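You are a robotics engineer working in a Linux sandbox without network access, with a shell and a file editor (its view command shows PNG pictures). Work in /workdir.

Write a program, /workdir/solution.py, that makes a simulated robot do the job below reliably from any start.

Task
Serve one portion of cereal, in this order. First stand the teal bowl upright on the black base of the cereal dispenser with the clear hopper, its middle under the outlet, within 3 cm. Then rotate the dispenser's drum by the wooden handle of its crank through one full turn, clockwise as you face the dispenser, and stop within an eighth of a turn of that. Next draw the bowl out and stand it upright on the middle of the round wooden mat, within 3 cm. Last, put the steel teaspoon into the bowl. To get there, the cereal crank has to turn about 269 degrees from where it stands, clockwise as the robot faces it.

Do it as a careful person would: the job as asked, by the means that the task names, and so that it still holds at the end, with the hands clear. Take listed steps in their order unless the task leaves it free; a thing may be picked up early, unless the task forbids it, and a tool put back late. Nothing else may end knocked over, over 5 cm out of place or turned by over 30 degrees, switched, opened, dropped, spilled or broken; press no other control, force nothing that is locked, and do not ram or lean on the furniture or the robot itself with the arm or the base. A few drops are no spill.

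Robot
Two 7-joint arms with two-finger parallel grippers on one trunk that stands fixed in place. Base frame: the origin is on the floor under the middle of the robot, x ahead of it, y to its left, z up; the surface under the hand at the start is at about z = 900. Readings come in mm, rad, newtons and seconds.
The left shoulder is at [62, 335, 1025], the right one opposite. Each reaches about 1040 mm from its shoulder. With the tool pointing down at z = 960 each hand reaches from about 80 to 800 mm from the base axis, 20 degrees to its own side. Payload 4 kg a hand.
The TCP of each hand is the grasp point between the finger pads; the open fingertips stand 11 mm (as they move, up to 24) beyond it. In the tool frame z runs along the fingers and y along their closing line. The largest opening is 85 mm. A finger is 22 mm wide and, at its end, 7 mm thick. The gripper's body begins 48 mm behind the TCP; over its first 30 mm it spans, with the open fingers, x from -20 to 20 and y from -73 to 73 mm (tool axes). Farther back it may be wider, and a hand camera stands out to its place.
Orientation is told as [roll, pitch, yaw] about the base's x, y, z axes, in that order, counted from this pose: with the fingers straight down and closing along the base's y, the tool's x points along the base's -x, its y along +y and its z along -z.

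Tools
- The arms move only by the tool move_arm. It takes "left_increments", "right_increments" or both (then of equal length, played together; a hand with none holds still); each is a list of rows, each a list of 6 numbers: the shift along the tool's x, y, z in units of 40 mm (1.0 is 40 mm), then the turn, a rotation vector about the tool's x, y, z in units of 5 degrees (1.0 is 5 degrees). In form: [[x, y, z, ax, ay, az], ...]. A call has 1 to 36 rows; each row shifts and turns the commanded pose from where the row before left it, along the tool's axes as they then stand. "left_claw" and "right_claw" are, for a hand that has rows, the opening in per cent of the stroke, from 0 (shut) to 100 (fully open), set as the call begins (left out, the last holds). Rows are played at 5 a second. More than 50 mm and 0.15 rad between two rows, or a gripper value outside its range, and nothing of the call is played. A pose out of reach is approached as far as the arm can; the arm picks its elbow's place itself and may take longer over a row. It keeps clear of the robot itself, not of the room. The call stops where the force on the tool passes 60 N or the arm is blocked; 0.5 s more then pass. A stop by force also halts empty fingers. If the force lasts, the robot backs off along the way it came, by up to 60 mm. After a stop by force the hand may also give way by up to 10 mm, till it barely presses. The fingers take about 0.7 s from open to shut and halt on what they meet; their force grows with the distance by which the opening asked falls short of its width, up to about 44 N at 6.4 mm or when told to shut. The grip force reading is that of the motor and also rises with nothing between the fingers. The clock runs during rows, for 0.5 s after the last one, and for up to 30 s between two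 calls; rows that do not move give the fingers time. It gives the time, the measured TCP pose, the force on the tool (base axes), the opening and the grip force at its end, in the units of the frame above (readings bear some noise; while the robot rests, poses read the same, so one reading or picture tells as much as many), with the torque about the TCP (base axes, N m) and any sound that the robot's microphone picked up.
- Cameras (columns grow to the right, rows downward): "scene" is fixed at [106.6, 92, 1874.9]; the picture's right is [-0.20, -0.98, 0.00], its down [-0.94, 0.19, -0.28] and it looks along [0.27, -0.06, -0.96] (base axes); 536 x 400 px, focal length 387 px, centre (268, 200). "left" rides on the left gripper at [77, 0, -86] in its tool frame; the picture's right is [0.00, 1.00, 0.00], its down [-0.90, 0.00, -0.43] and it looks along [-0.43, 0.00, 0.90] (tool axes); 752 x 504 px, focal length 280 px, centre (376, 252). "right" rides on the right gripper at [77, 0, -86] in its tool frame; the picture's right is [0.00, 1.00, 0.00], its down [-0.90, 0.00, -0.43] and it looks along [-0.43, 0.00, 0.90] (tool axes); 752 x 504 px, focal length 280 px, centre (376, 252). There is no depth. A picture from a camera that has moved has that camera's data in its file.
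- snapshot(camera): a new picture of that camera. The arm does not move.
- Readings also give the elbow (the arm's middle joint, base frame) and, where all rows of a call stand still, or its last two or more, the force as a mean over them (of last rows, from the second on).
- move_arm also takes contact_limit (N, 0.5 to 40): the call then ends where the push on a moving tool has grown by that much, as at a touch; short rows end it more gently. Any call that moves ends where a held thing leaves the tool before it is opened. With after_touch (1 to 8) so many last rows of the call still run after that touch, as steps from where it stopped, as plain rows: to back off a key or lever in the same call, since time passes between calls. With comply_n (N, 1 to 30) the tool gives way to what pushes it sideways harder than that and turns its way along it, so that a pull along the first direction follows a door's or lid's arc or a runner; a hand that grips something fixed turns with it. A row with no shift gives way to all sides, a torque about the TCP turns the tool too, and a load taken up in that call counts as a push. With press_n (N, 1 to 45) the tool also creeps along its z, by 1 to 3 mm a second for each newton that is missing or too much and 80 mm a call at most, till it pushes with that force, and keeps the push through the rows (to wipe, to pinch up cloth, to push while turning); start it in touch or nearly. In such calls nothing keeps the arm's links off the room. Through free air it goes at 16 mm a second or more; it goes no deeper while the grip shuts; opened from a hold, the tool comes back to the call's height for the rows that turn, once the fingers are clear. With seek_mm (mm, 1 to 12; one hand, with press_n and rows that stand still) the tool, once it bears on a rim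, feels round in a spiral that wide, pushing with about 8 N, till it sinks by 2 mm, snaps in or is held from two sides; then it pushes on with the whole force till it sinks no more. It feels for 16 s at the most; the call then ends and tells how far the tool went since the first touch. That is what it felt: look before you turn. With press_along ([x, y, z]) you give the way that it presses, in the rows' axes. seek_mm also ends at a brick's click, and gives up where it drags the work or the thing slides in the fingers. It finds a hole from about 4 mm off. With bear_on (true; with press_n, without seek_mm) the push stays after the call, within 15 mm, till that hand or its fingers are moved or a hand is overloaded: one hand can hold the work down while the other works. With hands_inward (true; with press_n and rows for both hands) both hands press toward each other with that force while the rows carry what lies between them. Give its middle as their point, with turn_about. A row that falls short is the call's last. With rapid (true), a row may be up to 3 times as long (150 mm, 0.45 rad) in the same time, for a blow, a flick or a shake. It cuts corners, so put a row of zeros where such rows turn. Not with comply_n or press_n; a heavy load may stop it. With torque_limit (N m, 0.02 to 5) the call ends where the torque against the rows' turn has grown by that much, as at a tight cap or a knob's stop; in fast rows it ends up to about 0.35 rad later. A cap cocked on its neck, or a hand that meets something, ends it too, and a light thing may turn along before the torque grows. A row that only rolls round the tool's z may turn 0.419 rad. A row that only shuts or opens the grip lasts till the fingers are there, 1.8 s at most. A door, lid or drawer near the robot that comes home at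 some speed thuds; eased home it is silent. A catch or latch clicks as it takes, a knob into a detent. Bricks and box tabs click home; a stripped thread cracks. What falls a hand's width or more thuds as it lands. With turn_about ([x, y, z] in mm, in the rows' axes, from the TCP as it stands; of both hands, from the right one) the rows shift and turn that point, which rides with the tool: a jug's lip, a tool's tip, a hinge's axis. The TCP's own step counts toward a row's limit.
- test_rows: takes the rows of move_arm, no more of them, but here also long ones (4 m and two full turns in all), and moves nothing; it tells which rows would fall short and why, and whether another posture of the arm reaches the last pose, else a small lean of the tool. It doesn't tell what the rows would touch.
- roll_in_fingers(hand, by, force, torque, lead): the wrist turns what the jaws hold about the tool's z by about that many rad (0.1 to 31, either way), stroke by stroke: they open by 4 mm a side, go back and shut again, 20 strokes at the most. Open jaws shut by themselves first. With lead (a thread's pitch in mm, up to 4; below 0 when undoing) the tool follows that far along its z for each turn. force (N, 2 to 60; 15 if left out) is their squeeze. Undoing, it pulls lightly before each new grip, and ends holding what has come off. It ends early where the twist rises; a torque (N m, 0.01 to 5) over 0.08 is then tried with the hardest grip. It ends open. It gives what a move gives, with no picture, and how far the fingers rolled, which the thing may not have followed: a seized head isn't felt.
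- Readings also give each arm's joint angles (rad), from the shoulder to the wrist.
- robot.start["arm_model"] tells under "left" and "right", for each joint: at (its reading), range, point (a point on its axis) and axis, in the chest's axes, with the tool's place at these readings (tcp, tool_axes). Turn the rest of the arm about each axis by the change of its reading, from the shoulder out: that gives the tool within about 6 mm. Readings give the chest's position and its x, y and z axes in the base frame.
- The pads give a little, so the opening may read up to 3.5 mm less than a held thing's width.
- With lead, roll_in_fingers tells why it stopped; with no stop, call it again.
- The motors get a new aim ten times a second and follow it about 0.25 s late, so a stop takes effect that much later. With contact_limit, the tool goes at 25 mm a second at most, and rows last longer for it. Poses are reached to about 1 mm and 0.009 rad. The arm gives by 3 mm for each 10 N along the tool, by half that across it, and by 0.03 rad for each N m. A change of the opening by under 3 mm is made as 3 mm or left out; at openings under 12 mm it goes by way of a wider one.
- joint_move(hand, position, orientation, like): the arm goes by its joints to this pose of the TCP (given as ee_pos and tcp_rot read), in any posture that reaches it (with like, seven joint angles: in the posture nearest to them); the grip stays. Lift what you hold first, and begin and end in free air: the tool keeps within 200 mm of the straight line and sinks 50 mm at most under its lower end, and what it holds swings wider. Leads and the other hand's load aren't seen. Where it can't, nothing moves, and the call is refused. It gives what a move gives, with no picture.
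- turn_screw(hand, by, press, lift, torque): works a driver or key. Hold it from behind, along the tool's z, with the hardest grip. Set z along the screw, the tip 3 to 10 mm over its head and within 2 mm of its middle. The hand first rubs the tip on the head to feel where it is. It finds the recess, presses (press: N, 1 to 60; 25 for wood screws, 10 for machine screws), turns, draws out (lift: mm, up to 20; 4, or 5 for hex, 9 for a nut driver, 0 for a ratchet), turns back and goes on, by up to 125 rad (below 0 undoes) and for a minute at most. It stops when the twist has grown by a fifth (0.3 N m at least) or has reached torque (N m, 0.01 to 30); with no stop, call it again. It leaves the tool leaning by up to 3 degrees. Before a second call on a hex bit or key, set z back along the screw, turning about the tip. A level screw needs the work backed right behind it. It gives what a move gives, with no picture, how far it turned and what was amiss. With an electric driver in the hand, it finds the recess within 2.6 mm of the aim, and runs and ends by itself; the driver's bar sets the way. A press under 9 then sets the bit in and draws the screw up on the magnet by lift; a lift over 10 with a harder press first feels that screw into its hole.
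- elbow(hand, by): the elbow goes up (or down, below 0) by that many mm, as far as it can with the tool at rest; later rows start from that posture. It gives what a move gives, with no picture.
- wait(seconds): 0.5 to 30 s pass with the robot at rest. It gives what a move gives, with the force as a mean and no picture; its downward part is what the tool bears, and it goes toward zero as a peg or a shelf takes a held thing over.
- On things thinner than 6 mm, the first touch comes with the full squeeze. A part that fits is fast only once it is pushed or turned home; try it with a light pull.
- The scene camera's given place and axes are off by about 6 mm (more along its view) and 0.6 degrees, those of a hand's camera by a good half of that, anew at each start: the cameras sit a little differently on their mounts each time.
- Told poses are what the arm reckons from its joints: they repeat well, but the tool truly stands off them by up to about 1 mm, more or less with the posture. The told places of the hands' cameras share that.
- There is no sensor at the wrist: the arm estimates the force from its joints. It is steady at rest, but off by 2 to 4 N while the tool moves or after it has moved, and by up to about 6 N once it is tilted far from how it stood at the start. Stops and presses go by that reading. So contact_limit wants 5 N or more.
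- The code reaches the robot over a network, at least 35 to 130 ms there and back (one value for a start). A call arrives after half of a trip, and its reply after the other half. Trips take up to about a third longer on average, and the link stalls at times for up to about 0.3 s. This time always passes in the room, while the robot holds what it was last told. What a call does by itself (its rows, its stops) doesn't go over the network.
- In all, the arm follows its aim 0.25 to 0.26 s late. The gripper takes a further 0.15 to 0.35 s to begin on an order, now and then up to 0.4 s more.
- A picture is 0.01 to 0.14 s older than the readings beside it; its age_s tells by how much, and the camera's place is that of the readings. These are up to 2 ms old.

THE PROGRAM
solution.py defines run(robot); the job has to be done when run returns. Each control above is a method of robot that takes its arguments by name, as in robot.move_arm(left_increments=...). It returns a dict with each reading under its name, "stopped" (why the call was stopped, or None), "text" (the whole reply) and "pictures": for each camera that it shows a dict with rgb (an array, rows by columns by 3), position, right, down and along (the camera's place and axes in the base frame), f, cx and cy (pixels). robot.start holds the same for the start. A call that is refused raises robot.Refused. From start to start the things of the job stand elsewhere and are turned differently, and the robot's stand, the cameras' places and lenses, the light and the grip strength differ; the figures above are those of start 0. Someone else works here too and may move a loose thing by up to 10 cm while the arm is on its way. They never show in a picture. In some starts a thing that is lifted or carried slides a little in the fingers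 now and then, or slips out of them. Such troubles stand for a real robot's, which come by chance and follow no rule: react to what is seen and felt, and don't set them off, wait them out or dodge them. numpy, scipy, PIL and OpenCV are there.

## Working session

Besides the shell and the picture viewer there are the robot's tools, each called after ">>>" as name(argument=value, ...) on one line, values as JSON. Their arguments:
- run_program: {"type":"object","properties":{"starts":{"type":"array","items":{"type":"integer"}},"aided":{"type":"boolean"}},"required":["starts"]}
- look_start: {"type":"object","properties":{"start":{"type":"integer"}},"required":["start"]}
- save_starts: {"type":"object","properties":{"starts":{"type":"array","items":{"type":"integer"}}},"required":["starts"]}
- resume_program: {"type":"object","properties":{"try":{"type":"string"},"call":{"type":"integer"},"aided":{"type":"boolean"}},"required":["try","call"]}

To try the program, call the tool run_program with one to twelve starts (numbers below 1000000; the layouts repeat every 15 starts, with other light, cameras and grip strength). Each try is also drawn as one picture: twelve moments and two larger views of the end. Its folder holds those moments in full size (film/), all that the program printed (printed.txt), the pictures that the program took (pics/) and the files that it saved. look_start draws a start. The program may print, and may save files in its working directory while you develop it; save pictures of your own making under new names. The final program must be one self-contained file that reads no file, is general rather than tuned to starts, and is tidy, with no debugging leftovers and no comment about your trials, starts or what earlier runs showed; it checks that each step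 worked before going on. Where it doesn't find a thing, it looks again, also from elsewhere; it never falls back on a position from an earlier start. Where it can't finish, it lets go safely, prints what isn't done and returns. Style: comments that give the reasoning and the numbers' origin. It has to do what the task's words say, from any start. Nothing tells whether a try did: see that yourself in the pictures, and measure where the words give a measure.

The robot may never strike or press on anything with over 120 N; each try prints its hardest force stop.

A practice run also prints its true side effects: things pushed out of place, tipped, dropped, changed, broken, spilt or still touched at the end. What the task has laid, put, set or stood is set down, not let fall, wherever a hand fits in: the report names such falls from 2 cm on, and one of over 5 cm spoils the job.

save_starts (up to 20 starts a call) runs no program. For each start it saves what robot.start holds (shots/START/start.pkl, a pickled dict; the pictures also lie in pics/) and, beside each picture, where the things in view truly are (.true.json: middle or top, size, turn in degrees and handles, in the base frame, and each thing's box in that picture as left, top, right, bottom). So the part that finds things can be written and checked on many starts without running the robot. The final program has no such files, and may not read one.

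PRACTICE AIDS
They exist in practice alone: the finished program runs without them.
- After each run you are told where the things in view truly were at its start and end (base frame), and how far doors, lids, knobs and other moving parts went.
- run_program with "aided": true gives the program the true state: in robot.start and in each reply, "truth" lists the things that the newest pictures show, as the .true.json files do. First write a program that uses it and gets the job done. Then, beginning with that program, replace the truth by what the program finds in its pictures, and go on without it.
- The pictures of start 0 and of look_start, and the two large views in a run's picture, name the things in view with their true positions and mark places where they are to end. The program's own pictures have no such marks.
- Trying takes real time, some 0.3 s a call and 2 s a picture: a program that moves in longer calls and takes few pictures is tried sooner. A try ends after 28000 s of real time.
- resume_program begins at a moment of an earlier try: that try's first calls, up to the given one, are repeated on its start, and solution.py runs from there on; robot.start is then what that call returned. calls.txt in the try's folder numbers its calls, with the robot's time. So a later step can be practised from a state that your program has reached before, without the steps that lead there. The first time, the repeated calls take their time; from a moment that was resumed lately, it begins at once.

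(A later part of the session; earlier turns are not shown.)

```bash
cd /workdir; cat src/d_job.py
```

```text
# ------------------------------------------------------------------ the job

ATTEMPTS = 10  # per step
LANE = -175.0  # here, in front of the dispenser, the bowl's rim is clear of the base and crank
CARRY_Z = BASE_Z + 9  # the bowl travels just high enough to clear the base and the mat
# Held level, the bowl would bring the hand's upper knuckle against the drum housing. Tipped
# 16 degrees toward the hand it leaves some 15 mm there, and its far rim 10 mm under the outlet.
TIP = radians(16)
BOWL_GAP, CRANK_GAP, SPOON_GAP = 30.0, 52.0, 28.0  # openings before the grip
SPOON_HOLD = 80.0  # the spoon is held here, from its tip: the fingers then still fit in the bowl
SPOON_RISE = radians(30)  # so steeply it lies between the bowl's bottom and its rim
RIM_BALLS = np.column_stack([ring(RIM_R - 3, RIM_Z - 3, 24), np.full(24, 3)])
SPOON_BALLS = np.array([[x - SPOON_HOLD, 0, 3, 3] for x in np.linspace(0, SPOON_LENGTH, 5)])
EMPTY_GAP = 1.2  # shut fingers read 0 when empty, 3 to 6 on the bowl's wall and 9.5 on the spoon
# A joint move keeps to the way planned for it only roughly, so it begins and ends this far from
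# everything. Nearer in, the hand goes by straight rows.
OPEN_AIR = 60.0


def rim_grip(side, tip=0.0):
    """The tool in the frame of a bowl whose x axis points to the hand; side is the camera's.

    The pads take the top 26 mm of the wall, whose middle lies at radius 64.6 and height 47.3.
    """
    along = -np.array([sin(WALL_LEAN + tip), 0, cos(WALL_LEAN + tip)])
    return frame(np.array([64.6, 0, 47.3]) - (TIPS - 13) * along, along, side * Y)


def rim_hand(bowl, side, yaw, tip):
    """The open hand on the rim where yaw points, so that the bowl is tipped as the fingers shut."""
    toward = carry(turn(UP, yaw), X)
    still_to_tip = np.clip(tip - bowl[:3, 2] @ toward, 0, tip)
    return frame(bowl[:3, 3], bowl[:3, 2], toward) @ rim_grip(side, still_to_tip)


def bowl_at(x, y, z, yaw, tip):
    """A bowl that would stand at x, y, z, tipped about the edge of its foot toward the hand."""
    return standing(x, y, z, yaw) @ shift(FOOT_R, 0, 0) @ turn(Y, tip) @ shift(-FOOT_R, 0, 0)


def spoon_at(x, y, z, yaw, rise, roll=0.0):
    """The spoon's frame moved to where it is held, its handle raised and rolled by these angles."""
    return standing(x, y, z, yaw) @ turn(Y, -rise) @ turn(X, roll)


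def spoon_key(spoon):
    """The numbers for spoon_at that give a spoon's pose."""
    return np.array([*carry(spoon, [SPOON_HOLD, 0, 0]), heading(spoon), math.asin(spoon[2, 0])])


def spoon_grip(side, lean, hold):
    """The tool in the frame of spoon_at, leaning along the spoon; side is the camera's.

    The lower corner of the 22 mm wide fingertips comes level with the spoon's underside.
    """
    return shift(hold - SPOON_HOLD, 0, 11 * abs(sin(lean))) @ turn(Y, lean) @ frame((0, 0, TIPS), -UP, side * X)


def backed(pose, distance):
    return pose @ shift(0, 0, -distance)


def raised(pose, height):
    return shift(0, 0, height) @ pose


class Job:
    def __init__(self, robot):
        self.robot = robot
        self.room = Room()
        self.arms = Arm(robot, "left"), Arm(robot, "right")
        self.eyes = Eyes(robot, self.room, self.arms)
        self.attempt = 0  # how often the present step has failed
        self.untouched = None  # views of the counter before the spoon was touched, and its pose then
        self.empty_places = []  # where the spoon was sought in vain
        self.let_go = None  # where the spoon last left the fingers
        self.crank_start = None

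    @property
    def aside(self):
        """0, 1 or -1, so that a new attempt looks from somewhere else."""
        return (0, 1, -1)[self.attempt % 3]

    # ---------------------------------------------------------- getting about

    def other(self, arm):
        return self.arms[arm is self.arms[0]]

    def spacing(self, arm, track):
        """How far the arm keeps from the other one in these postures."""
        others, other_radii = self.other(arm).balls(self.other(arm).joints)
        return min((np.linalg.norm(centres[:, None] - others, axis=2) - radii[:, None] - other_radii).min()
                   for centres, radii in map(arm.balls, track))

    def clearance(self, arm, joints):
        return min(self.room.clearance(*arm.balls(joints)), self.spacing(arm, [joints]))

    def rest_pose(self, arm):
        """High over the counter's front and aside, the camera outside and looking in."""
        return frame((310, arm.sign * 290, self.room.top + 400), (0.38, -arm.sign * 0.28, -1), arm.sign * Y)

    def route(self, arm, goal):
        """Postures that lead clear of everything to the goal, straight or by stops; or None."""
        need = min(40, self.clearance(arm, arm.joints) - 3, self.clearance(arm, goal) - 3)

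        def clear(a, b):
            share = 0.0
            while share < 1:
                joints = a + share * (b - a)
                spare = self.clearance(arm, joints) - need
                if spare < 0:
                    return False
                # On to where a part of the arm could first have used up the room to spare.
                travel = arm.balls(joints + 0.01 * (b - a))[0] - arm.balls(joints)[0]
                share += 0.01 * np.clip(spare, 8, 80) / max(np.linalg.norm(travel, axis=1).max(), 0.1)
            return True

        def stops():
            yield []
            lifted = [arm.solve(joints, raised(arm.chain(joints)[0], 130)) for joints in (arm.joints, goal)]
            yield from (lifted[1:], lifted[:1], lifted)
            # Failing that, the shortest of many detours to the sides of the straight way.
            spread = np.random.default_rng(0).normal(0, 0.6, (120, 7))
            for stop in sorted((arm.joints + goal) / 2 + spread, key=lambda stop: (
                    np.linalg.norm(stop - arm.joints) + np.linalg.norm(stop - goal))):
                yield [stop]

        for between in stops():
            legs = list(zip([arm.joints, *between], [*between, goal]))
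            if (all(stop is not None and arm.margin(stop) > 0.1 for stop in between)
                    and all(clear(a, b) for a, b in legs)):
                # In pieces of 0.8 rad a joint move has no cause to leave the way checked here.
                return [joints for a, b in legs for joints in
                        np.linspace(a, b, 2 + int(abs(b - a)[:6].max() / 0.8))[1:]]
        return None

    def track(self, arm, joints, path, margin, need):
        """The postures along a path, if it starts with the needed room and the links stay clear."""
        track = arm.follow(joints, path, margin)
        if not track or self.room.clearance(*arm.balls(track[0])) < need:
            return None
        for centres, radii in map(arm.balls, track[::2]):
            if self.room.clearance(centres[:Arm.LINK_BALLS], radii[:Arm.LINK_BALLS], False) < 20:
                return None
        return track

    def way_out(self, arm, joints, pose):
        """Poses that lead up or frontward into the open, 15 mm apart, and the posture at their end."""
        facing = turn(UP, pi if self.room.dispenser is None else self.room.front)
        strides = [15 * unit(carry(facing, way)) for way in itertools.product((0, 1), (0, -1, 1), (1, 0))
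                   if way[0] or way[2]]
        poses, free = [pose], self.room.clearance(*arm.balls(joints))
        while free < OPEN_AIR and len(poses) < 13:
            onward = [(shift(*stride) @ poses[-1]) for stride in strides]
            steps = [(self.room.clearance(*arm.balls(track[0])), track[0], pose) for pose in onward
                     if (track := arm.follow(joints, [pose], 0.05))]
            best = max(steps, key=lambda step: step[0], default=None)
            if best is None or best[0] < free - 2:
                break
            free, joints, pose = best
            poses.append(pose)
        return poses[1:], joints

    def swing(self, arm, goal):
        """Come out into the open and go by the joints to a posture; False if there is no way."""
        if poses := self.way_out(arm, arm.joints, arm.pose)[0]:
            arm.move(poses, strict=False)
        route = self.route(arm, goal)
        return route is not None and all(map(arm.swing, route))

    def begin(self, options, gap=None, need=3.0):
        """Bring a hand to the start of the first option (arm, path, ...) that it can follow whole.

        It comes with its fingers at the gap, and has the needed room there.
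        """
        for margin, count in ((0.25, 60), (0.06, 400)):
            for option in itertools.islice(options(), count):
                arm, path = option[:2]
                for joints in arm.postures(path[0])[:10]:
                    track = self.track(arm, joints, path, margin, need)
                    if not track:
                        continue
                    if len(path) > 1 and self.spacing(arm, track) < 50:
                        self.make_way(self.other(arm))
                    way, entry = self.way_out(arm, track[0], path[0])
                    log('way', len(way), round(self.room.clearance(*arm.balls(track[0]))), round(self.room.clearance(*arm.balls(entry))))
                    if self.spacing(arm, [entry, *track]) < 30 or not self.swing(arm, entry):
                        continue
                    if not arm.reaches(way[::-1] + path):
                        break
                    if gap:
                        arm.fingers(gap)
                    if way:
                        arm.move([*way[::-1], path[0]])
                    return option
        raise NoWay("no way was found that the arms can go")

    def go(self, arm, pose):
        if np.linalg.norm(arm.pose - pose) > 5:
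            self.begin(lambda: [(arm, [pose])])

    def rest(self, *arms):
        for arm in sorted(arms or self.arms, key=lambda arm: arm.pose[2, 3]):  # the busy one first
            self.go(arm, self.rest_pose(arm))

    def make_way(self, arm):
        """Turn a resting arm outward about its shoulder."""
        shoulder = shift(*arm.points[1])
        self.go(arm, shoulder @ turn(UP, arm.sign * radians(65)) @ np.linalg.inv(shoulder) @ self.rest_pose(arm))

    def withdraw(self, arm):
        """Draw the open fingers back off what they held, which reaches 26 mm up their pads."""
        arm.move([backed(arm.pose, 38)], step=20, strict=False)

    def look_at(self, target, distance, directions, arms=None):
        """A picture of the target from the first (azimuth, elevation) that a hand can take up."""
        def options():
            for azimuth, elevation in directions:
                toward = carry(turn(UP, azimuth) @ turn(Y, -elevation), X)
                sight = frame(target + distance * toward, -toward, carry(turn(UP, azimuth + pi / 2), X))
                for arm in arms or sorted(self.arms, key=lambda arm: -arm.sign * target[1]):
                    # Turned 10 degrees, the target lies mid-way in what the fingers leave free.
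                    poses = [sight @ turn(UP, roll) @ turn(Y, radians(10)) @ shift(*-HAND_CAMERA)
                             for roll in np.arange(6) * pi / 3]
                    for pose in sorted(poses, key=lambda pose: -pose[:3, 0] @ arm.pose[:3, 0]):
                        yield arm, [pose]
        return self.eyes.look(self.begin(options, need=35.0)[0].side)

    # ---------------------------------------------------------- finding things

    def look_over(self):
        """Seven views of the whole counter: two from each hand over it, three with the hands at rest."""
        views = []
        self.rest(self.arms[1])
        for arm in self.arms:
            for x, y, lean, yaw in ((400, 110, 15, 90), (320, 150, 24, 10)):
                self.go(arm, shift(x, arm.sign * (y + 35 * (self.attempt % 3)), self.room.top + 400)
                        @ turn(Y, -radians(lean)) @ turn(UP, arm.sign * radians(yaw)) @ turn(Y, pi))
                views += self.eyes.look(arm.side)
            self.rest(arm)
        return views + self.eyes.look()

    def survey(self):
        """Calibrate the cameras, and find the dispenser and its tall neighbours."""
        room, eyes = self.room, self.eyes
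        for arm in self.arms:
            # 400 mm up the hands are above everything on the counter, whose tallest is 362.
            x, _, z = arm.pose[:3, 3]
            lifted = shift(min(x, 330) - x, 0, room.top + 400 - z) @ arm.pose
            arm.move([raised(arm.pose, 60), lifted], rest=0, strict=False)
        views = self.look_over()
        room.top = calibrate(views, room.top)
        log('top', room.top)
        found = eyes.dispenser(views)
        if found is None:
            raise Trouble("the dispenser is nowhere to be seen")
        room.dispenser, room.crank = found
        # Like the dispenser, its neighbours stand square to the wall.
        room.crock, room.press = (find(views, heading(room.dispenser)) for find in (eyes.crock, eyes.press))
        log('obstacles', *[None if p is None else carry(np.linalg.inv(room.dispenser), p[:3, 3]).round() for p in (room.crock, room.press)])
        if (room.crock is None or room.press is None) and self.attempt == 0:
            raise Trouble("not all of the dispenser's neighbours are seen")
        self.measure_dispenser()
        self.crank_start = room.crank

    def measure_dispenser(self):
        """Look at the dispenser from front left and front right; returns these views."""
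        room, views = self.room, []
        self.rest()
        for azimuths in ((35, 20, 50, 5), (5, 55, 20)):
            for arm in self.arms:
                directions = [(room.front - arm.sign * radians(azimuth), radians(elevation))
                              for elevation in (40, 50, 30) for azimuth in azimuths]
                views += self.look_at(carry(room.dispenser, [-60, 0, 80]), 320, directions, [arm])
                self.rest(arm)
            found = self.eyes.dispenser(views, room.dispenser) or self.eyes.dispenser(views)
            if found:
                room.dispenser, room.crank = found
                log('dispenser', room.dispenser[:3, 3].round(1), np.degrees([heading(room.dispenser), room.crank]).round(1))
                return views
        raise Trouble("the dispenser is not to be seen")

    def find(self, finder, name):
        """Find a thing with both hands at rest; failing that, from further places."""
        self.rest()
        views = self.eyes.look()
        found = finder(views)
        for x, y in ((-260, 200), (-260, -150), (-100, 0)):
            if found is None:
                directions = [(self.room.front + radians(turned), radians(55)) for turned in (0, 30, -30)]
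                views += self.look_at(carry(self.room.dispenser, [x, y + 50 * self.aside, 0]), 400, directions)
                self.rest()
                found = finder(views)
        if found is None:
            raise Trouble(f"the {name} is nowhere to be seen")
        return found

    def find_bowl(self):
< truncated lines 299-487 >
...set in ring(radius, 0, 8)), key=merit)
        self.move_bowl(target, lambda: self.mat_moved(self.eyes.look()))
        self.rest()
        views = self.eyes.look()
        self.mat_moved(views)
        self.check_bowl(views, room.mat, "the mat's middle")

    # ---------------------------------------------------------- the crank

    def crank_pose(self, angle, roll):
        """The tool round the handle's outer 33 mm, turning with it. At roll 0 the camera lies
        outward and the fingers shut along the handle's way."""
        outward = handle_place(angle + roll, 0) - AXLE_Z * UP
        return self.room.dispenser @ frame(handle_place(angle, HANDLE_END + 10), X, outward)

    def crank_arc(self, goal, roll):
        count = 2 + int(abs(goal - self.room.crank) / 0.1)
        return [self.crank_pose(angle, roll) for angle in np.linspace(self.room.crank, goal, count)]

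    def crank_done(self):
        """How far the crank has come from its first stand, counted from -45 to 315 degrees."""
        return (self.room.crank - self.crank_start + pi / 4) % (2 * pi) - pi / 4

    def turn_crank(self):
        room = self.room
        if self.attempt:
            self.measure_dispenser()
        self.rest()
        left_to_turn = CRANK_TURN - self.crank_done()

        def options():
            for off, half, arm in itertools.product((0, -20, 20, -40, 40, -65, 65, 90), (0, 180), self.arms[::-1]):
                roll = radians(off + half)
                arc = self.crank_arc(room.crank + left_to_turn, roll)
                ends = backed(arc[0], 70), backed(arc[-1], 70)
                # The hand's own grip on the handle is no collision: only its body counts.
                if room.sweep(arc + list(ends), hand_balls(CRANK_GAP)[hand_balls(0)[:, 2] < -30]) > 8:
                    yield arm, [ends[0], backed(arc[0], 45), *arc[::2], arc[-1], ends[1]], roll
        arm, _, roll = self.begin(options, CRANK_GAP)
        bowl = self.eyes.bowl(self.eyes.look())
        if bowl is not None and apart(bowl[:3, 3], room.bowl) > 25:
            raise Undone("the bowl has been moved from under the outlet")
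        arc = self.crank_arc(room.crank + left_to_turn, roll)
        try:
            arm.move([backed(arc[0], 45)], rest=0)
            if arm.move([arc[0]], step=12, touch=8):
                raise Trouble("the fingers met the crank before they were round its handle")
            # The handle is 20 mm thick; a little under that gives the lightest grip, about 20 N.
            arm.fingers(17.5)
            if not 18.5 < arm.gap < 26:
                raise Trouble("the fingers did not shut on the crank's handle")
            arm.move(arc)
            room.crank += left_to_turn
        finally:
            arm.fingers(CRANK_GAP)
            arm.move([backed(arm.pose, 70)], step=20)
        self.check_crank()

    def check_crank(self):
        self.measure_dispenser()
        # Half of the 45 degrees allowed are left for the error of two measured angles.
        if abs(self.crank_done() - CRANK_TURN) > radians(22):
            raise Trouble(f"the crank has turned {math.degrees(self.crank_done()):.0f} degrees")

    # ---------------------------------------------------------- the spoon

    def spoon_grips(self, spoon, holds, leans, height):
        """The ways (clearance, arm, grip, lean, approach) to take the spoon from a height above it."""
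        for hold, side, lean in itertools.product(holds, (1, -1), np.radians(leans)):
            grip = spoon_grip(side, lean, hold)
            hand = spoon_at(*spoon_key(spoon)) @ grip
            approach = [backed(raised(hand, height), 60), raised(hand, height)]
            free = self.room.sweep([*approach, hand], hand_balls(SPOON_GAP))
            for arm in self.arms if free > 3 else ():
                if arm.postures(hand) and arm.postures(approach[0]):
                    yield free, arm, grip, lean, approach

    def serving_keys(self, spoon, yaw, via):
        """Key rows from the counter into the bowl: low across, level over the rim, then head down."""
        room, start = self.room, spoon_key(spoon)
        inside = carry(standing(*room.bowl, yaw), [36, 0, 0])[:2]
        # 45 mm clears the low things on a counter, such as a brush.
        low, high = room.top + 45, room.mat[2] + RIM_Z + 12
        keys = [start, [*start[:2], low, start[3], 0]]
        if via is not None:
            keys.append([*carry(room.dispenser, via)[:2], low, start[3], 0])
        near = room.bowl[:2] + (RIM_R + SPOON_HOLD + 15) * unit(keys[-1][:2] - room.bowl[:2])
        # In the end the head is on the cereal, 12 mm over the bottom, and the handle just over the rim.
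        return keys + [[*near, low, yaw, 0], [*near, high, yaw, 0], [*inside, high, yaw, 0],
                       *([*inside, room.mat[2] + z, yaw, SPOON_RISE] for z in (56, 46))]

    def serving_options(self, spoon):
        room, first = self.room, heading(spoon)
        choices, balls = [], hand_balls(SPOON_GAP)
        for at_spoon, arm, grip, lean, approach in self.spoon_grips(spoon, [SPOON_HOLD], range(-36, 37, 12), 50):
            for yaw in first + np.radians(range(-240, 241, 30)):
                ends = [spoon_at(*key) @ grip for key in self.serving_keys(spoon, yaw, None)[-3::2]]
                at_bowl = room.sweep(ends, balls, False)
                if at_bowl > 10 and arm.postures(ends[1]):
                    cost = (0.4 * abs(yaw - first) + 5 * abs(lean) + 2 * (1 + ends[1][2, 2])
                            - min(at_spoon, 25) / 6 - min(at_bowl, 40) / 20
                            + arm.crossing(room.bowl) + arm.crossing(spoon[:3, 3]))
                    choices.append((cost, arm, grip, approach, yaw, min(at_spoon, at_bowl)))
        choices.sort(key=lambda choice: choice[0])
        y = carry(np.linalg.inv(room.dispenser) @ spoon, [SPOON_HOLD, 0, 0])[1]
        vias = [None] + [(x, share * y, 0) for x in (-220, -280, -340) for share in (1, 0.5)]

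        def options():
            for _, arm, grip, approach, yaw, at_ends in choices:
                for via in vias:
                    keys = self.serving_keys(spoon, yaw, via)
                    path = [spoon_at(*key) @ grip for key in blend(keys, 35, 0.2)]
                    # The way leads over bare counter, where a spoon that slips can be taken up again.
                    below = [spoon_at(x, y, room.top + 9, turned, 0) for x, y, _, turned, _ in blend(keys[:-4], 35, 0.2)]
                    if room.sweep(path, balls, False) > min(20, at_ends - 3) and room.sweep(below, SPOON_BALLS) > 8:
                        yield arm, approach + path, grip, functools.partial(self.serving_keys, yaw=yaw, via=via)
                        break
        return options

    def clearing_options(self, spoon, holds):
        """Ways to take a spoon that lies awkwardly, so far from its tip, and lay it in the open."""
        room, start, balls = self.room, np.append(spoon_key(spoon), 0), hand_balls(SPOON_GAP)
        ways = []
        # The counter before the dispenser is bare: the bowl has come and gone there.
        for x, y in itertools.product((-200, -250, -290), (-100, -50, 0, 50, 100)):
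            end = np.array([*carry(room.dispenser, [x, y, 0]), *start[3:]])
            free = room.along([raised(spoon_at(*key), 50) for key in np.linspace(start, end, 12)], SPOON_BALLS)
            # Let go at a roll of 35 degrees, it falls flat even if it stood on edge. The lower
            # fingertip then opens 10 mm downward.
            for roll in np.radians([35, -35]):
                keys = [start, start + [0, 0, 15, 0, 0, 0], *(end + [0, 0, z, 0, 0, rolled] for z, rolled in (
                    (15, 0), (15, roll), (10, roll)))]
                ways.append((free.mean() + free[-1] - apart(start, end) / 20, keys))
        ways.sort(key=lambda way: -way[0])
        grips = sorted(self.spoon_grips(spoon, holds, (0, 20, -20, 40, -40, 55, -55), 35), key=lambda grip: (
            3 * abs(grip[3]) - min(grip[0], 25) / 6 + grip[1].crossing(start)))

        def options():
            for at_spoon, arm, grip, _, approach in grips:
                paths = ((keys, [spoon_at(*key) @ grip for key in blend(keys, 25, 0.2)]) for _, keys in ways[:12])
                yield from itertools.islice(((arm, approach + path, grip, keys) for keys, path in paths
                                             if room.sweep(path, balls) > min(8, at_spoon - 2)), 2)
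        return options

    def find_spoon(self):
        """The spoon's likeliest pose, and whether it lies flat."""
        views = self.look_over()
        # A place where it was sought in vain counts for less.
        candidates = [(score * 0.6 ** sum(apart(pose[:3, 3], place) < 30 for place in self.empty_places), pose)
                      for score, pose in self.eyes.spoon_candidates(views)]
        log('candidates', *[(round(float(score), 2), carry(pose, [74, 0, 0])[:2].round().tolist()) for score, pose in candidates[:3]])
        score, spoon = max(candidates, key=lambda candidate: candidate[0])
        # A flat spoon scores 0.8 to 1.5, chance patterns mostly under 0.7; a close look will tell.
        if self.let_go is None:
            self.untouched = views, spoon
        elif score < 0.9 and (fallen := self.eyes.fallen_spoon(views, *self.untouched, self.let_go)) is not None:
            return fallen, False
        if score < 0.45:
            raise Trouble("the spoon is nowhere to be seen")
        return spoon, True

    def aim_at_spoon(self, arm, planned, grip):
        """Look at the spoon from afar and from close by; returns its pose."""
        spoon, views = planned, []
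        for close in (False, True):
            if close:
                arm.move([raised(spoon_at(*spoon_key(spoon)) @ grip, 50)], step=25)
            views += self.eyes.look(arm.side)
            spoon = self.eyes.spoon(views, spoon)
            if spoon is None or apart(spoon[:3, 3], planned[:3, 3]) > 20:
                self.empty_places.append(planned[:3, 3])
                raise Trouble("the spoon is not where it was seen")
        return spoon

    def grasp_spoon(self, arm, hand):
        if arm.move([raised(hand, 8)], step=15, touch=10):
            raise Trouble("the fingers met something above the spoon")
        arm.move([raised(hand, -7)], step=1.5, rest=0, touch=5)
        log('touch', arm.pose[2, 3] - hand[2, 3])
        # The handle is only 2 to 3 mm thick, so the fingertips must stay down on the counter as they
        # shut. The arm's give turns 1.2 mm into about 4 N.
        arm.move([raised(arm.pose, -1.2)], rest=1)
        arm.fingers(0)
        if not EMPTY_GAP < arm.gap < STEM_WIDTH + 4:
            raise Trouble("the fingers did not shut on the spoon's handle")

    def move_spoon(self, arm, grip, keys):
        """Take the spoon at the first key row, and lay it down at the last or where it touches."""
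        passed, pause = [], max(1, len(keys) - 5)  # it looks at the bowl before it goes over the rim

        def go(keys, step, swing, touch=None):
            poses = [spoon_at(*key) @ grip for key in blend(keys, step, swing)]
            passed.extend(poses)
            arm.move(poses, touch=touch)

        try:
            self.grasp_spoon(arm, spoon_at(*keys[0]) @ grip)
            go(keys[:2], 8, 0.1)
            go(keys[1:pause + 1], 25, 0.12)
            bowl = self.eyes.bowl(self.eyes.look())
            if bowl is not None and apart(bowl[:3, 3], self.room.bowl) > 25:
                raise Undone("the bowl has been moved from the mat")
            go(keys[pause:-1], 25, 0.1)
            go(keys[-2:], 3, 0.1, touch=6)
        except Trouble:
            if passed and arm.gap > EMPTY_GAP:  # still held: lay it back the way it came
                nearest = np.argmin([np.linalg.norm(pose - arm.pose) for pose in passed])
                arm.move(passed[nearest::-1], touch=10)
            raise
        finally:
            if passed:
                self.let_go = arm.pose[:3, 3]
            arm.fingers(20)
            self.withdraw(arm)

    def serve_spoon(self, planned):
        """Put the spoon into the bowl; False if no arm can do that from where it lies."""
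        try:
            arm, _, grip, keys = self.begin(self.serving_options(planned), SPOON_GAP)
        except NoWay:
            return False
        self.move_spoon(arm, grip, keys(self.aim_at_spoon(arm, planned, grip)))
        return True

    def clear_spoon(self, spoon, flat):
        # On edge it is thin enough anywhere, so there it does not matter which end is the head.
        holds = (80, 115, 55) if flat else (68, 108, 28)
        arm, _, grip, keys = self.begin(self.clearing_options(spoon, holds), SPOON_GAP)
        self.move_spoon(arm, grip, keys)

    def served(self):
        """Whether the spoon is seen in the bowl, which must still stand on the mat."""
        room = self.room
        self.rest()
        back = math.atan2(-room.bowl[1], -room.bowl[0]) + self.aside * radians(50)
        directions = [(back + radians(turned), radians(elevation))
                      for elevation in (70, 60, 50) for turned in (0, 30, -30)]
        views = self.look_at(room.bowl + 30 * UP, 280, directions)
        self.rest()
        return self.eyes.spoon_in_bowl(views[0], self.check_bowl(views, room.mat, "the mat's middle", Undone))

    def spoon_into_bowl(self):
        # A spoon that slipped out of the fingers may have come to lie in the bowl.
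        if self.attempt and self.served():
            return
        spoon, flat = self.find_spoon()
        if not (flat and self.serve_spoon(spoon)):
            self.clear_spoon(spoon, flat)
            raise Trouble("the spoon lay awkwardly and had to be laid in the open first")
        if not self.served():
            raise Trouble("the spoon is not seen in the bowl")


def run(robot):
    job = Job(robot)
    steps = (("look over the counter", job.survey),
             ("stand the bowl under the outlet", job.bowl_under_outlet),
             ("turn the crank", job.turn_crank),
             ("stand the bowl on the mat", job.bowl_onto_mat),
             ("put the spoon into the bowl", job.spoon_into_bowl),
             ("leave the crank at its full turn", job.check_crank))
    index, failures = 0, [0] * len(steps)
    while index < len(steps) and max(failures) < ATTEMPTS:
        name, step = steps[index]
        job.attempt = failures[index]
        log('STEP', name)
        try:
            step()
            index += 1
        except (Trouble, robot.Refused) as trouble:
            print(f"Trying to {name}: {trouble}.")
            log('TROUBLE', trouble)
            failures[index] += 1
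            if isinstance(trouble, Undone):
                index -= 1
    # Every step lets go of what it holds, however it ends; here the hands only go clear.
    with contextlib.suppress(Trouble):
        job.rest()
    print("Done." if index == len(steps) else "Not done: " + "; ".join(name for name, _ in steps[index:]) + ".")
```

```bash
cd /workdir; sed -n 296,490p src/d_job.py
```

```text
        return found

    def find_bowl(self):
        bowl = self.find(self.eyes.bowl, "bowl")
        self.room.bowl = bowl[:3, 3]
        return bowl

    # ---------------------------------------------------------- the bowl

    def at_dispenser(self, place):
        x, y, _ = carry(np.linalg.inv(self.room.dispenser), place)
        return x > LANE + 20 and abs(y) < BASE_HALF + FOOT_R

    def bowl_holds(self, arm, side, bowl):
        """The ways (cost, yaw, tip) in which a hand has room to hold a bowl that stands so."""
        place = bowl[:3, 3]
        front, under = self.room.front, self.at_dispenser(place)
        holds, balls = [], hand_balls(BOWL_GAP)
        tip = TIP if under else 0.0
        for turned in np.radians(range(-60, 61, 10) if under else range(-140, 141, 20)):
            open_hand = rim_hand(bowl, side, front + turned, tip)
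            lifted = raised(bowl_at(*place, front + turned, tip) @ rim_grip(side), 9)
            free = self.room.sweep([lifted, open_hand, backed(open_hand, 40)], balls, False)
            postures = arm.postures(open_hand) if free > 0 else []
            if postures:
                # From the front the hand stays clear of things at the sides that it has not seen.
                cost = 0.6 * abs(turned) - min(free, 20) / 6 - 2 * min(arm.margin(postures[0]), 0.4)
                holds.append((cost + arm.crossing(place), front + turned, tip))
        return holds

    def bowl_keys(self, source, target, first, last, via):
        """Key rows of a carry: in and out of the dispenser straight, between them by a via."""
        room, height = self.room, self.room.top + CARRY_Z
        lanes = []
        for place, hold in ((source, first), (target, last)):
            y = carry(np.linalg.inv(room.dispenser), place)[1]
            lanes.append([[*carry(room.dispenser, [LANE, y, 0])[:2], height, *hold]]
                         if self.at_dispenser(place) else [])
        if lanes[0] and lanes[1] and first == last:
            lanes = [[], []]
        middle = [] if via is None else [[*carry(room.dispenser, via)[:2], height,
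                                          (first[0] + last[0]) / 2, 0]]
        return [[*source[:2], height, *first], *lanes[0], *middle, *lanes[1], [*target[:2], height, *last]]

    def passable(self, bowls, grip):
        """Whether bowl and hand keep 20 mm from everything; less near the ends and the dispenser."""
        free = np.minimum(self.room.along(bowls, RIM_BALLS, False),
                          self.room.along([bowl @ grip for bowl in bowls], hand_balls(0), False))
        for bowl, room in zip(bowls, free):
            need = min(min(free[end], 10) - 3 + apart(bowl[:3, 3], bowls[end][:3, 3]) / 5 for end in (0, -1))
            if room < min(need, 2 if self.at_dispenser(bowl[:3, 3]) else 20):
                return False
        return True

    def bowl_options(self, source, target):
        pairs = []
        for arm, side in itertools.product(self.arms, (1, -1)):
            for a, b in itertools.product(*(self.bowl_holds(arm, side, end) for end in (source, shift(*target)))):
                if abs(a[1] - b[1]) < radians(150):
                    pairs.append((a[0] + b[0] + 0.5 * abs(a[1] - b[1]), arm, side, a[1:], b[1:]))
        pairs.sort(key=lambda pair: pair[0])
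        vias = [None] + [(x, y, 0) for x in (-210, -260, -310, -350) for y in (110, 0, -110)]

        def options():
            for _, arm, side, first, last in pairs[:400]:
                grip = rim_grip(side)
                for via in vias:
                    keys = self.bowl_keys(source[:3, 3], target, first, last, via)
                    bowls = [bowl_at(*key) for key in blend(keys, 25, 0.15)]
                    if self.passable(bowls, grip):
                        hand = rim_hand(source, side, *first)
                        above = raised(backed(hand, 90), 0 if first[1] else 40)
                        path = straight([above, above, backed(hand, 45), hand, bowls[0] @ grip], 40, 0.15)
                        yield arm, path + [bowl @ grip for bowl in bowls], side, first, last, via
                        break
        return options

    def bowl_in_hand(self, arm, grip):
        """The tool's pose in the frame of the bowl that it holds, measured afresh where it can be."""
        if arm.gap < EMPTY_GAP:
            raise Trouble("the bowl has slipped out of the fingers")
        bowl = self.eyes.held_bowl(self.eyes.look(arm.side), arm.pose @ np.linalg.inv(grip), arm.pose)
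        if bowl is None:
            return grip
        bowl = frame(bowl[:3, 3], bowl[:3, 2], arm.pose[:3, 3] - bowl[:3, 3])
        log('held', carry(bowl, [0, 0, 29.5]).round(1), math.degrees(math.acos(min(1, bowl[2, 2]))))
        return np.linalg.inv(bowl) @ arm.pose

    def grasp_bowl(self, arm, bowl, side, hold):
        """Shut the fingers on the rim; returns the bowl's pose as it was last seen."""
        # Someone may move the bowl while the hand comes, so it looks from afar and from close by.
        for close in (False, True):
            if close:
                arm.move([backed(rim_hand(bowl, side, *hold), 45)], step=25)
            bowl = self.eyes.bowl(self.eyes.look(arm.side), bowl)
            if bowl is None or apart(bowl[:3, 3], self.room.bowl) > 15:
                raise Trouble("the bowl is not where it was seen")
        if arm.move([rim_hand(bowl, side, *hold)], step=12, touch=10):
            raise Trouble("the fingers met something above the bowl's rim")
        arm.fingers(0)
        if arm.gap < EMPTY_GAP:
            raise Trouble("the fingers shut beside the bowl's rim")
        return bowl

    def move_bowl(self, target, target_moved):
        """Take the bowl by its rim and stand it at the target, unless it stands there already."""
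        room, bowl = self.room, self.find_bowl()
        if apart(room.bowl, target) < 10:
            return
        arm, _, side, first, last, via = self.begin(self.bowl_options(bowl, target), BOWL_GAP)
        try:
            bowl = self.grasp_bowl(arm, bowl, side, first)
            keys, grip = self.bowl_keys(bowl[:3, 3], target, first, last, via), rim_grip(side)
            room.bowl = None
            arm.move([bowl_at(*keys[0]) @ grip], step=7)
            # The bowl may slide in the fingers, so it is measured before every leg.
            for index in range(1, len(keys)):
                grip = self.bowl_in_hand(arm, grip)
                if index == len(keys) - 1 and target_moved():
                    raise Trouble("the bowl's place has been moved")
                arm.move([bowl_at(*key) @ grip for key in blend(keys[index - 1:index + 1], 18, 0.07)], step=19)
            grip = self.bowl_in_hand(arm, grip)
            arm.move([raised(bowl_at(*target, *last) @ grip, 6)], step=8)
            self.set_down(arm, 14)
            room.bowl = target
            # The open fingers follow the wall as the bowl tips back onto its foot.
            arm.move([rim_hand(shift(*target), side, *last)], step=6, rest=0)
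        except Trouble:
            self.free_bowl(arm)
            raise
        finally:
            self.withdraw(arm)

    def set_down(self, arm, depth):
        """Lower what is held until it is felt to stand, by at most the depth, and let go."""
        arm.move([raised(arm.pose, -depth)], step=2.5, rest=0, touch=5)
        arm.fingers(BOWL_GAP)

    def free_bowl(self, arm):
        """After trouble: stand the bowl, if it is still held, on level ground, and open the hand."""
        if EMPTY_GAP < arm.gap < 15:
            x = carry(np.linalg.inv(self.room.dispenser), arm.pose[:3, 3])[0]
            if self.at_dispenser(arm.pose[:3, 3] + RIM_R * self.room.dispenser[:3, 0]):
                way = min(0, LANE - FOOT_R - x) * self.room.dispenser[:3, 0]
                arm.move([shift(*way) @ arm.pose], step=12, touch=20)
            self.set_down(arm, CARRY_Z + 15)
        arm.fingers(BOWL_GAP)

    def check_bowl(self, views, place, name, failure=Trouble):
        """The pose of the bowl, which must stand upright at a place, well within the 30 mm allowed."""
        bowl = self.eyes.bowl(views)
        if bowl is None:
            bowl = self.find_bowl()
        self.room.bowl = bowl[:3, 3]
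        off, tilt = apart(bowl[:3, 3], place), math.degrees(leaning(bowl))
        log('check', name, bowl[:3, 3].round(1), np.round(place, 1), round(off), round(tilt, 1))
        if off > 21 or tilt > 6:
            raise failure(f"the bowl stands {off:.0f} mm from {name} and leans {tilt:.0f} degrees")
        return bowl

    def bowl_under_outlet(self):
        room = self.room

        def moved():
            found = self.eyes.dispenser(self.eyes.look())
            return found is not None and apart(found[0][:3, 3], room.dispenser[:3, 3]) > 15

        if self.attempt:
            self.measure_dispenser()
        # 6 mm toward the front, a fifth of what is allowed, leave the hand that much more room.
        self.move_bowl(carry(room.dispenser, [-6, 0, BASE_Z]), moved)
        self.check_bowl(self.measure_dispenser(), room.dispenser[:3, 3], "the outlet")

    def mat_moved(self, views):
        """Measure the mat anew if it shows, which under the bowl it hardly does."""
        known, seen = self.room.mat, self.eyes.mat(views)
        self.room.mat = known if seen is None else seen
        return apart(self.room.mat, known) > 15

    def bowl_onto_mat(self):
        room = self.room

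        def merit(place):
            free = room.sweep([raised(shift(*place), 11)], RIM_BALLS, False)
            return min(free, 18) - 0.3 * apart(place, room.mat)

        if self.attempt:
            self.measure_dispenser()
        if room.mat is None or apart(self.find_bowl()[:3, 3], room.mat) > MAT_R:
            room.mat = self.find(self.eyes.mat, "mat")
        # The mat's middle, or up to 12 mm off it where the rim would come too near a neighbour.
        target = max((room.mat + offset for radius in (0, 6, 12) for offset in ring(radius, 0, 8)), key=merit)
        self.move_bowl(target, lambda: self.mat_moved(self.eyes.look()))
        self.rest()
        views = self.eyes.look()
```

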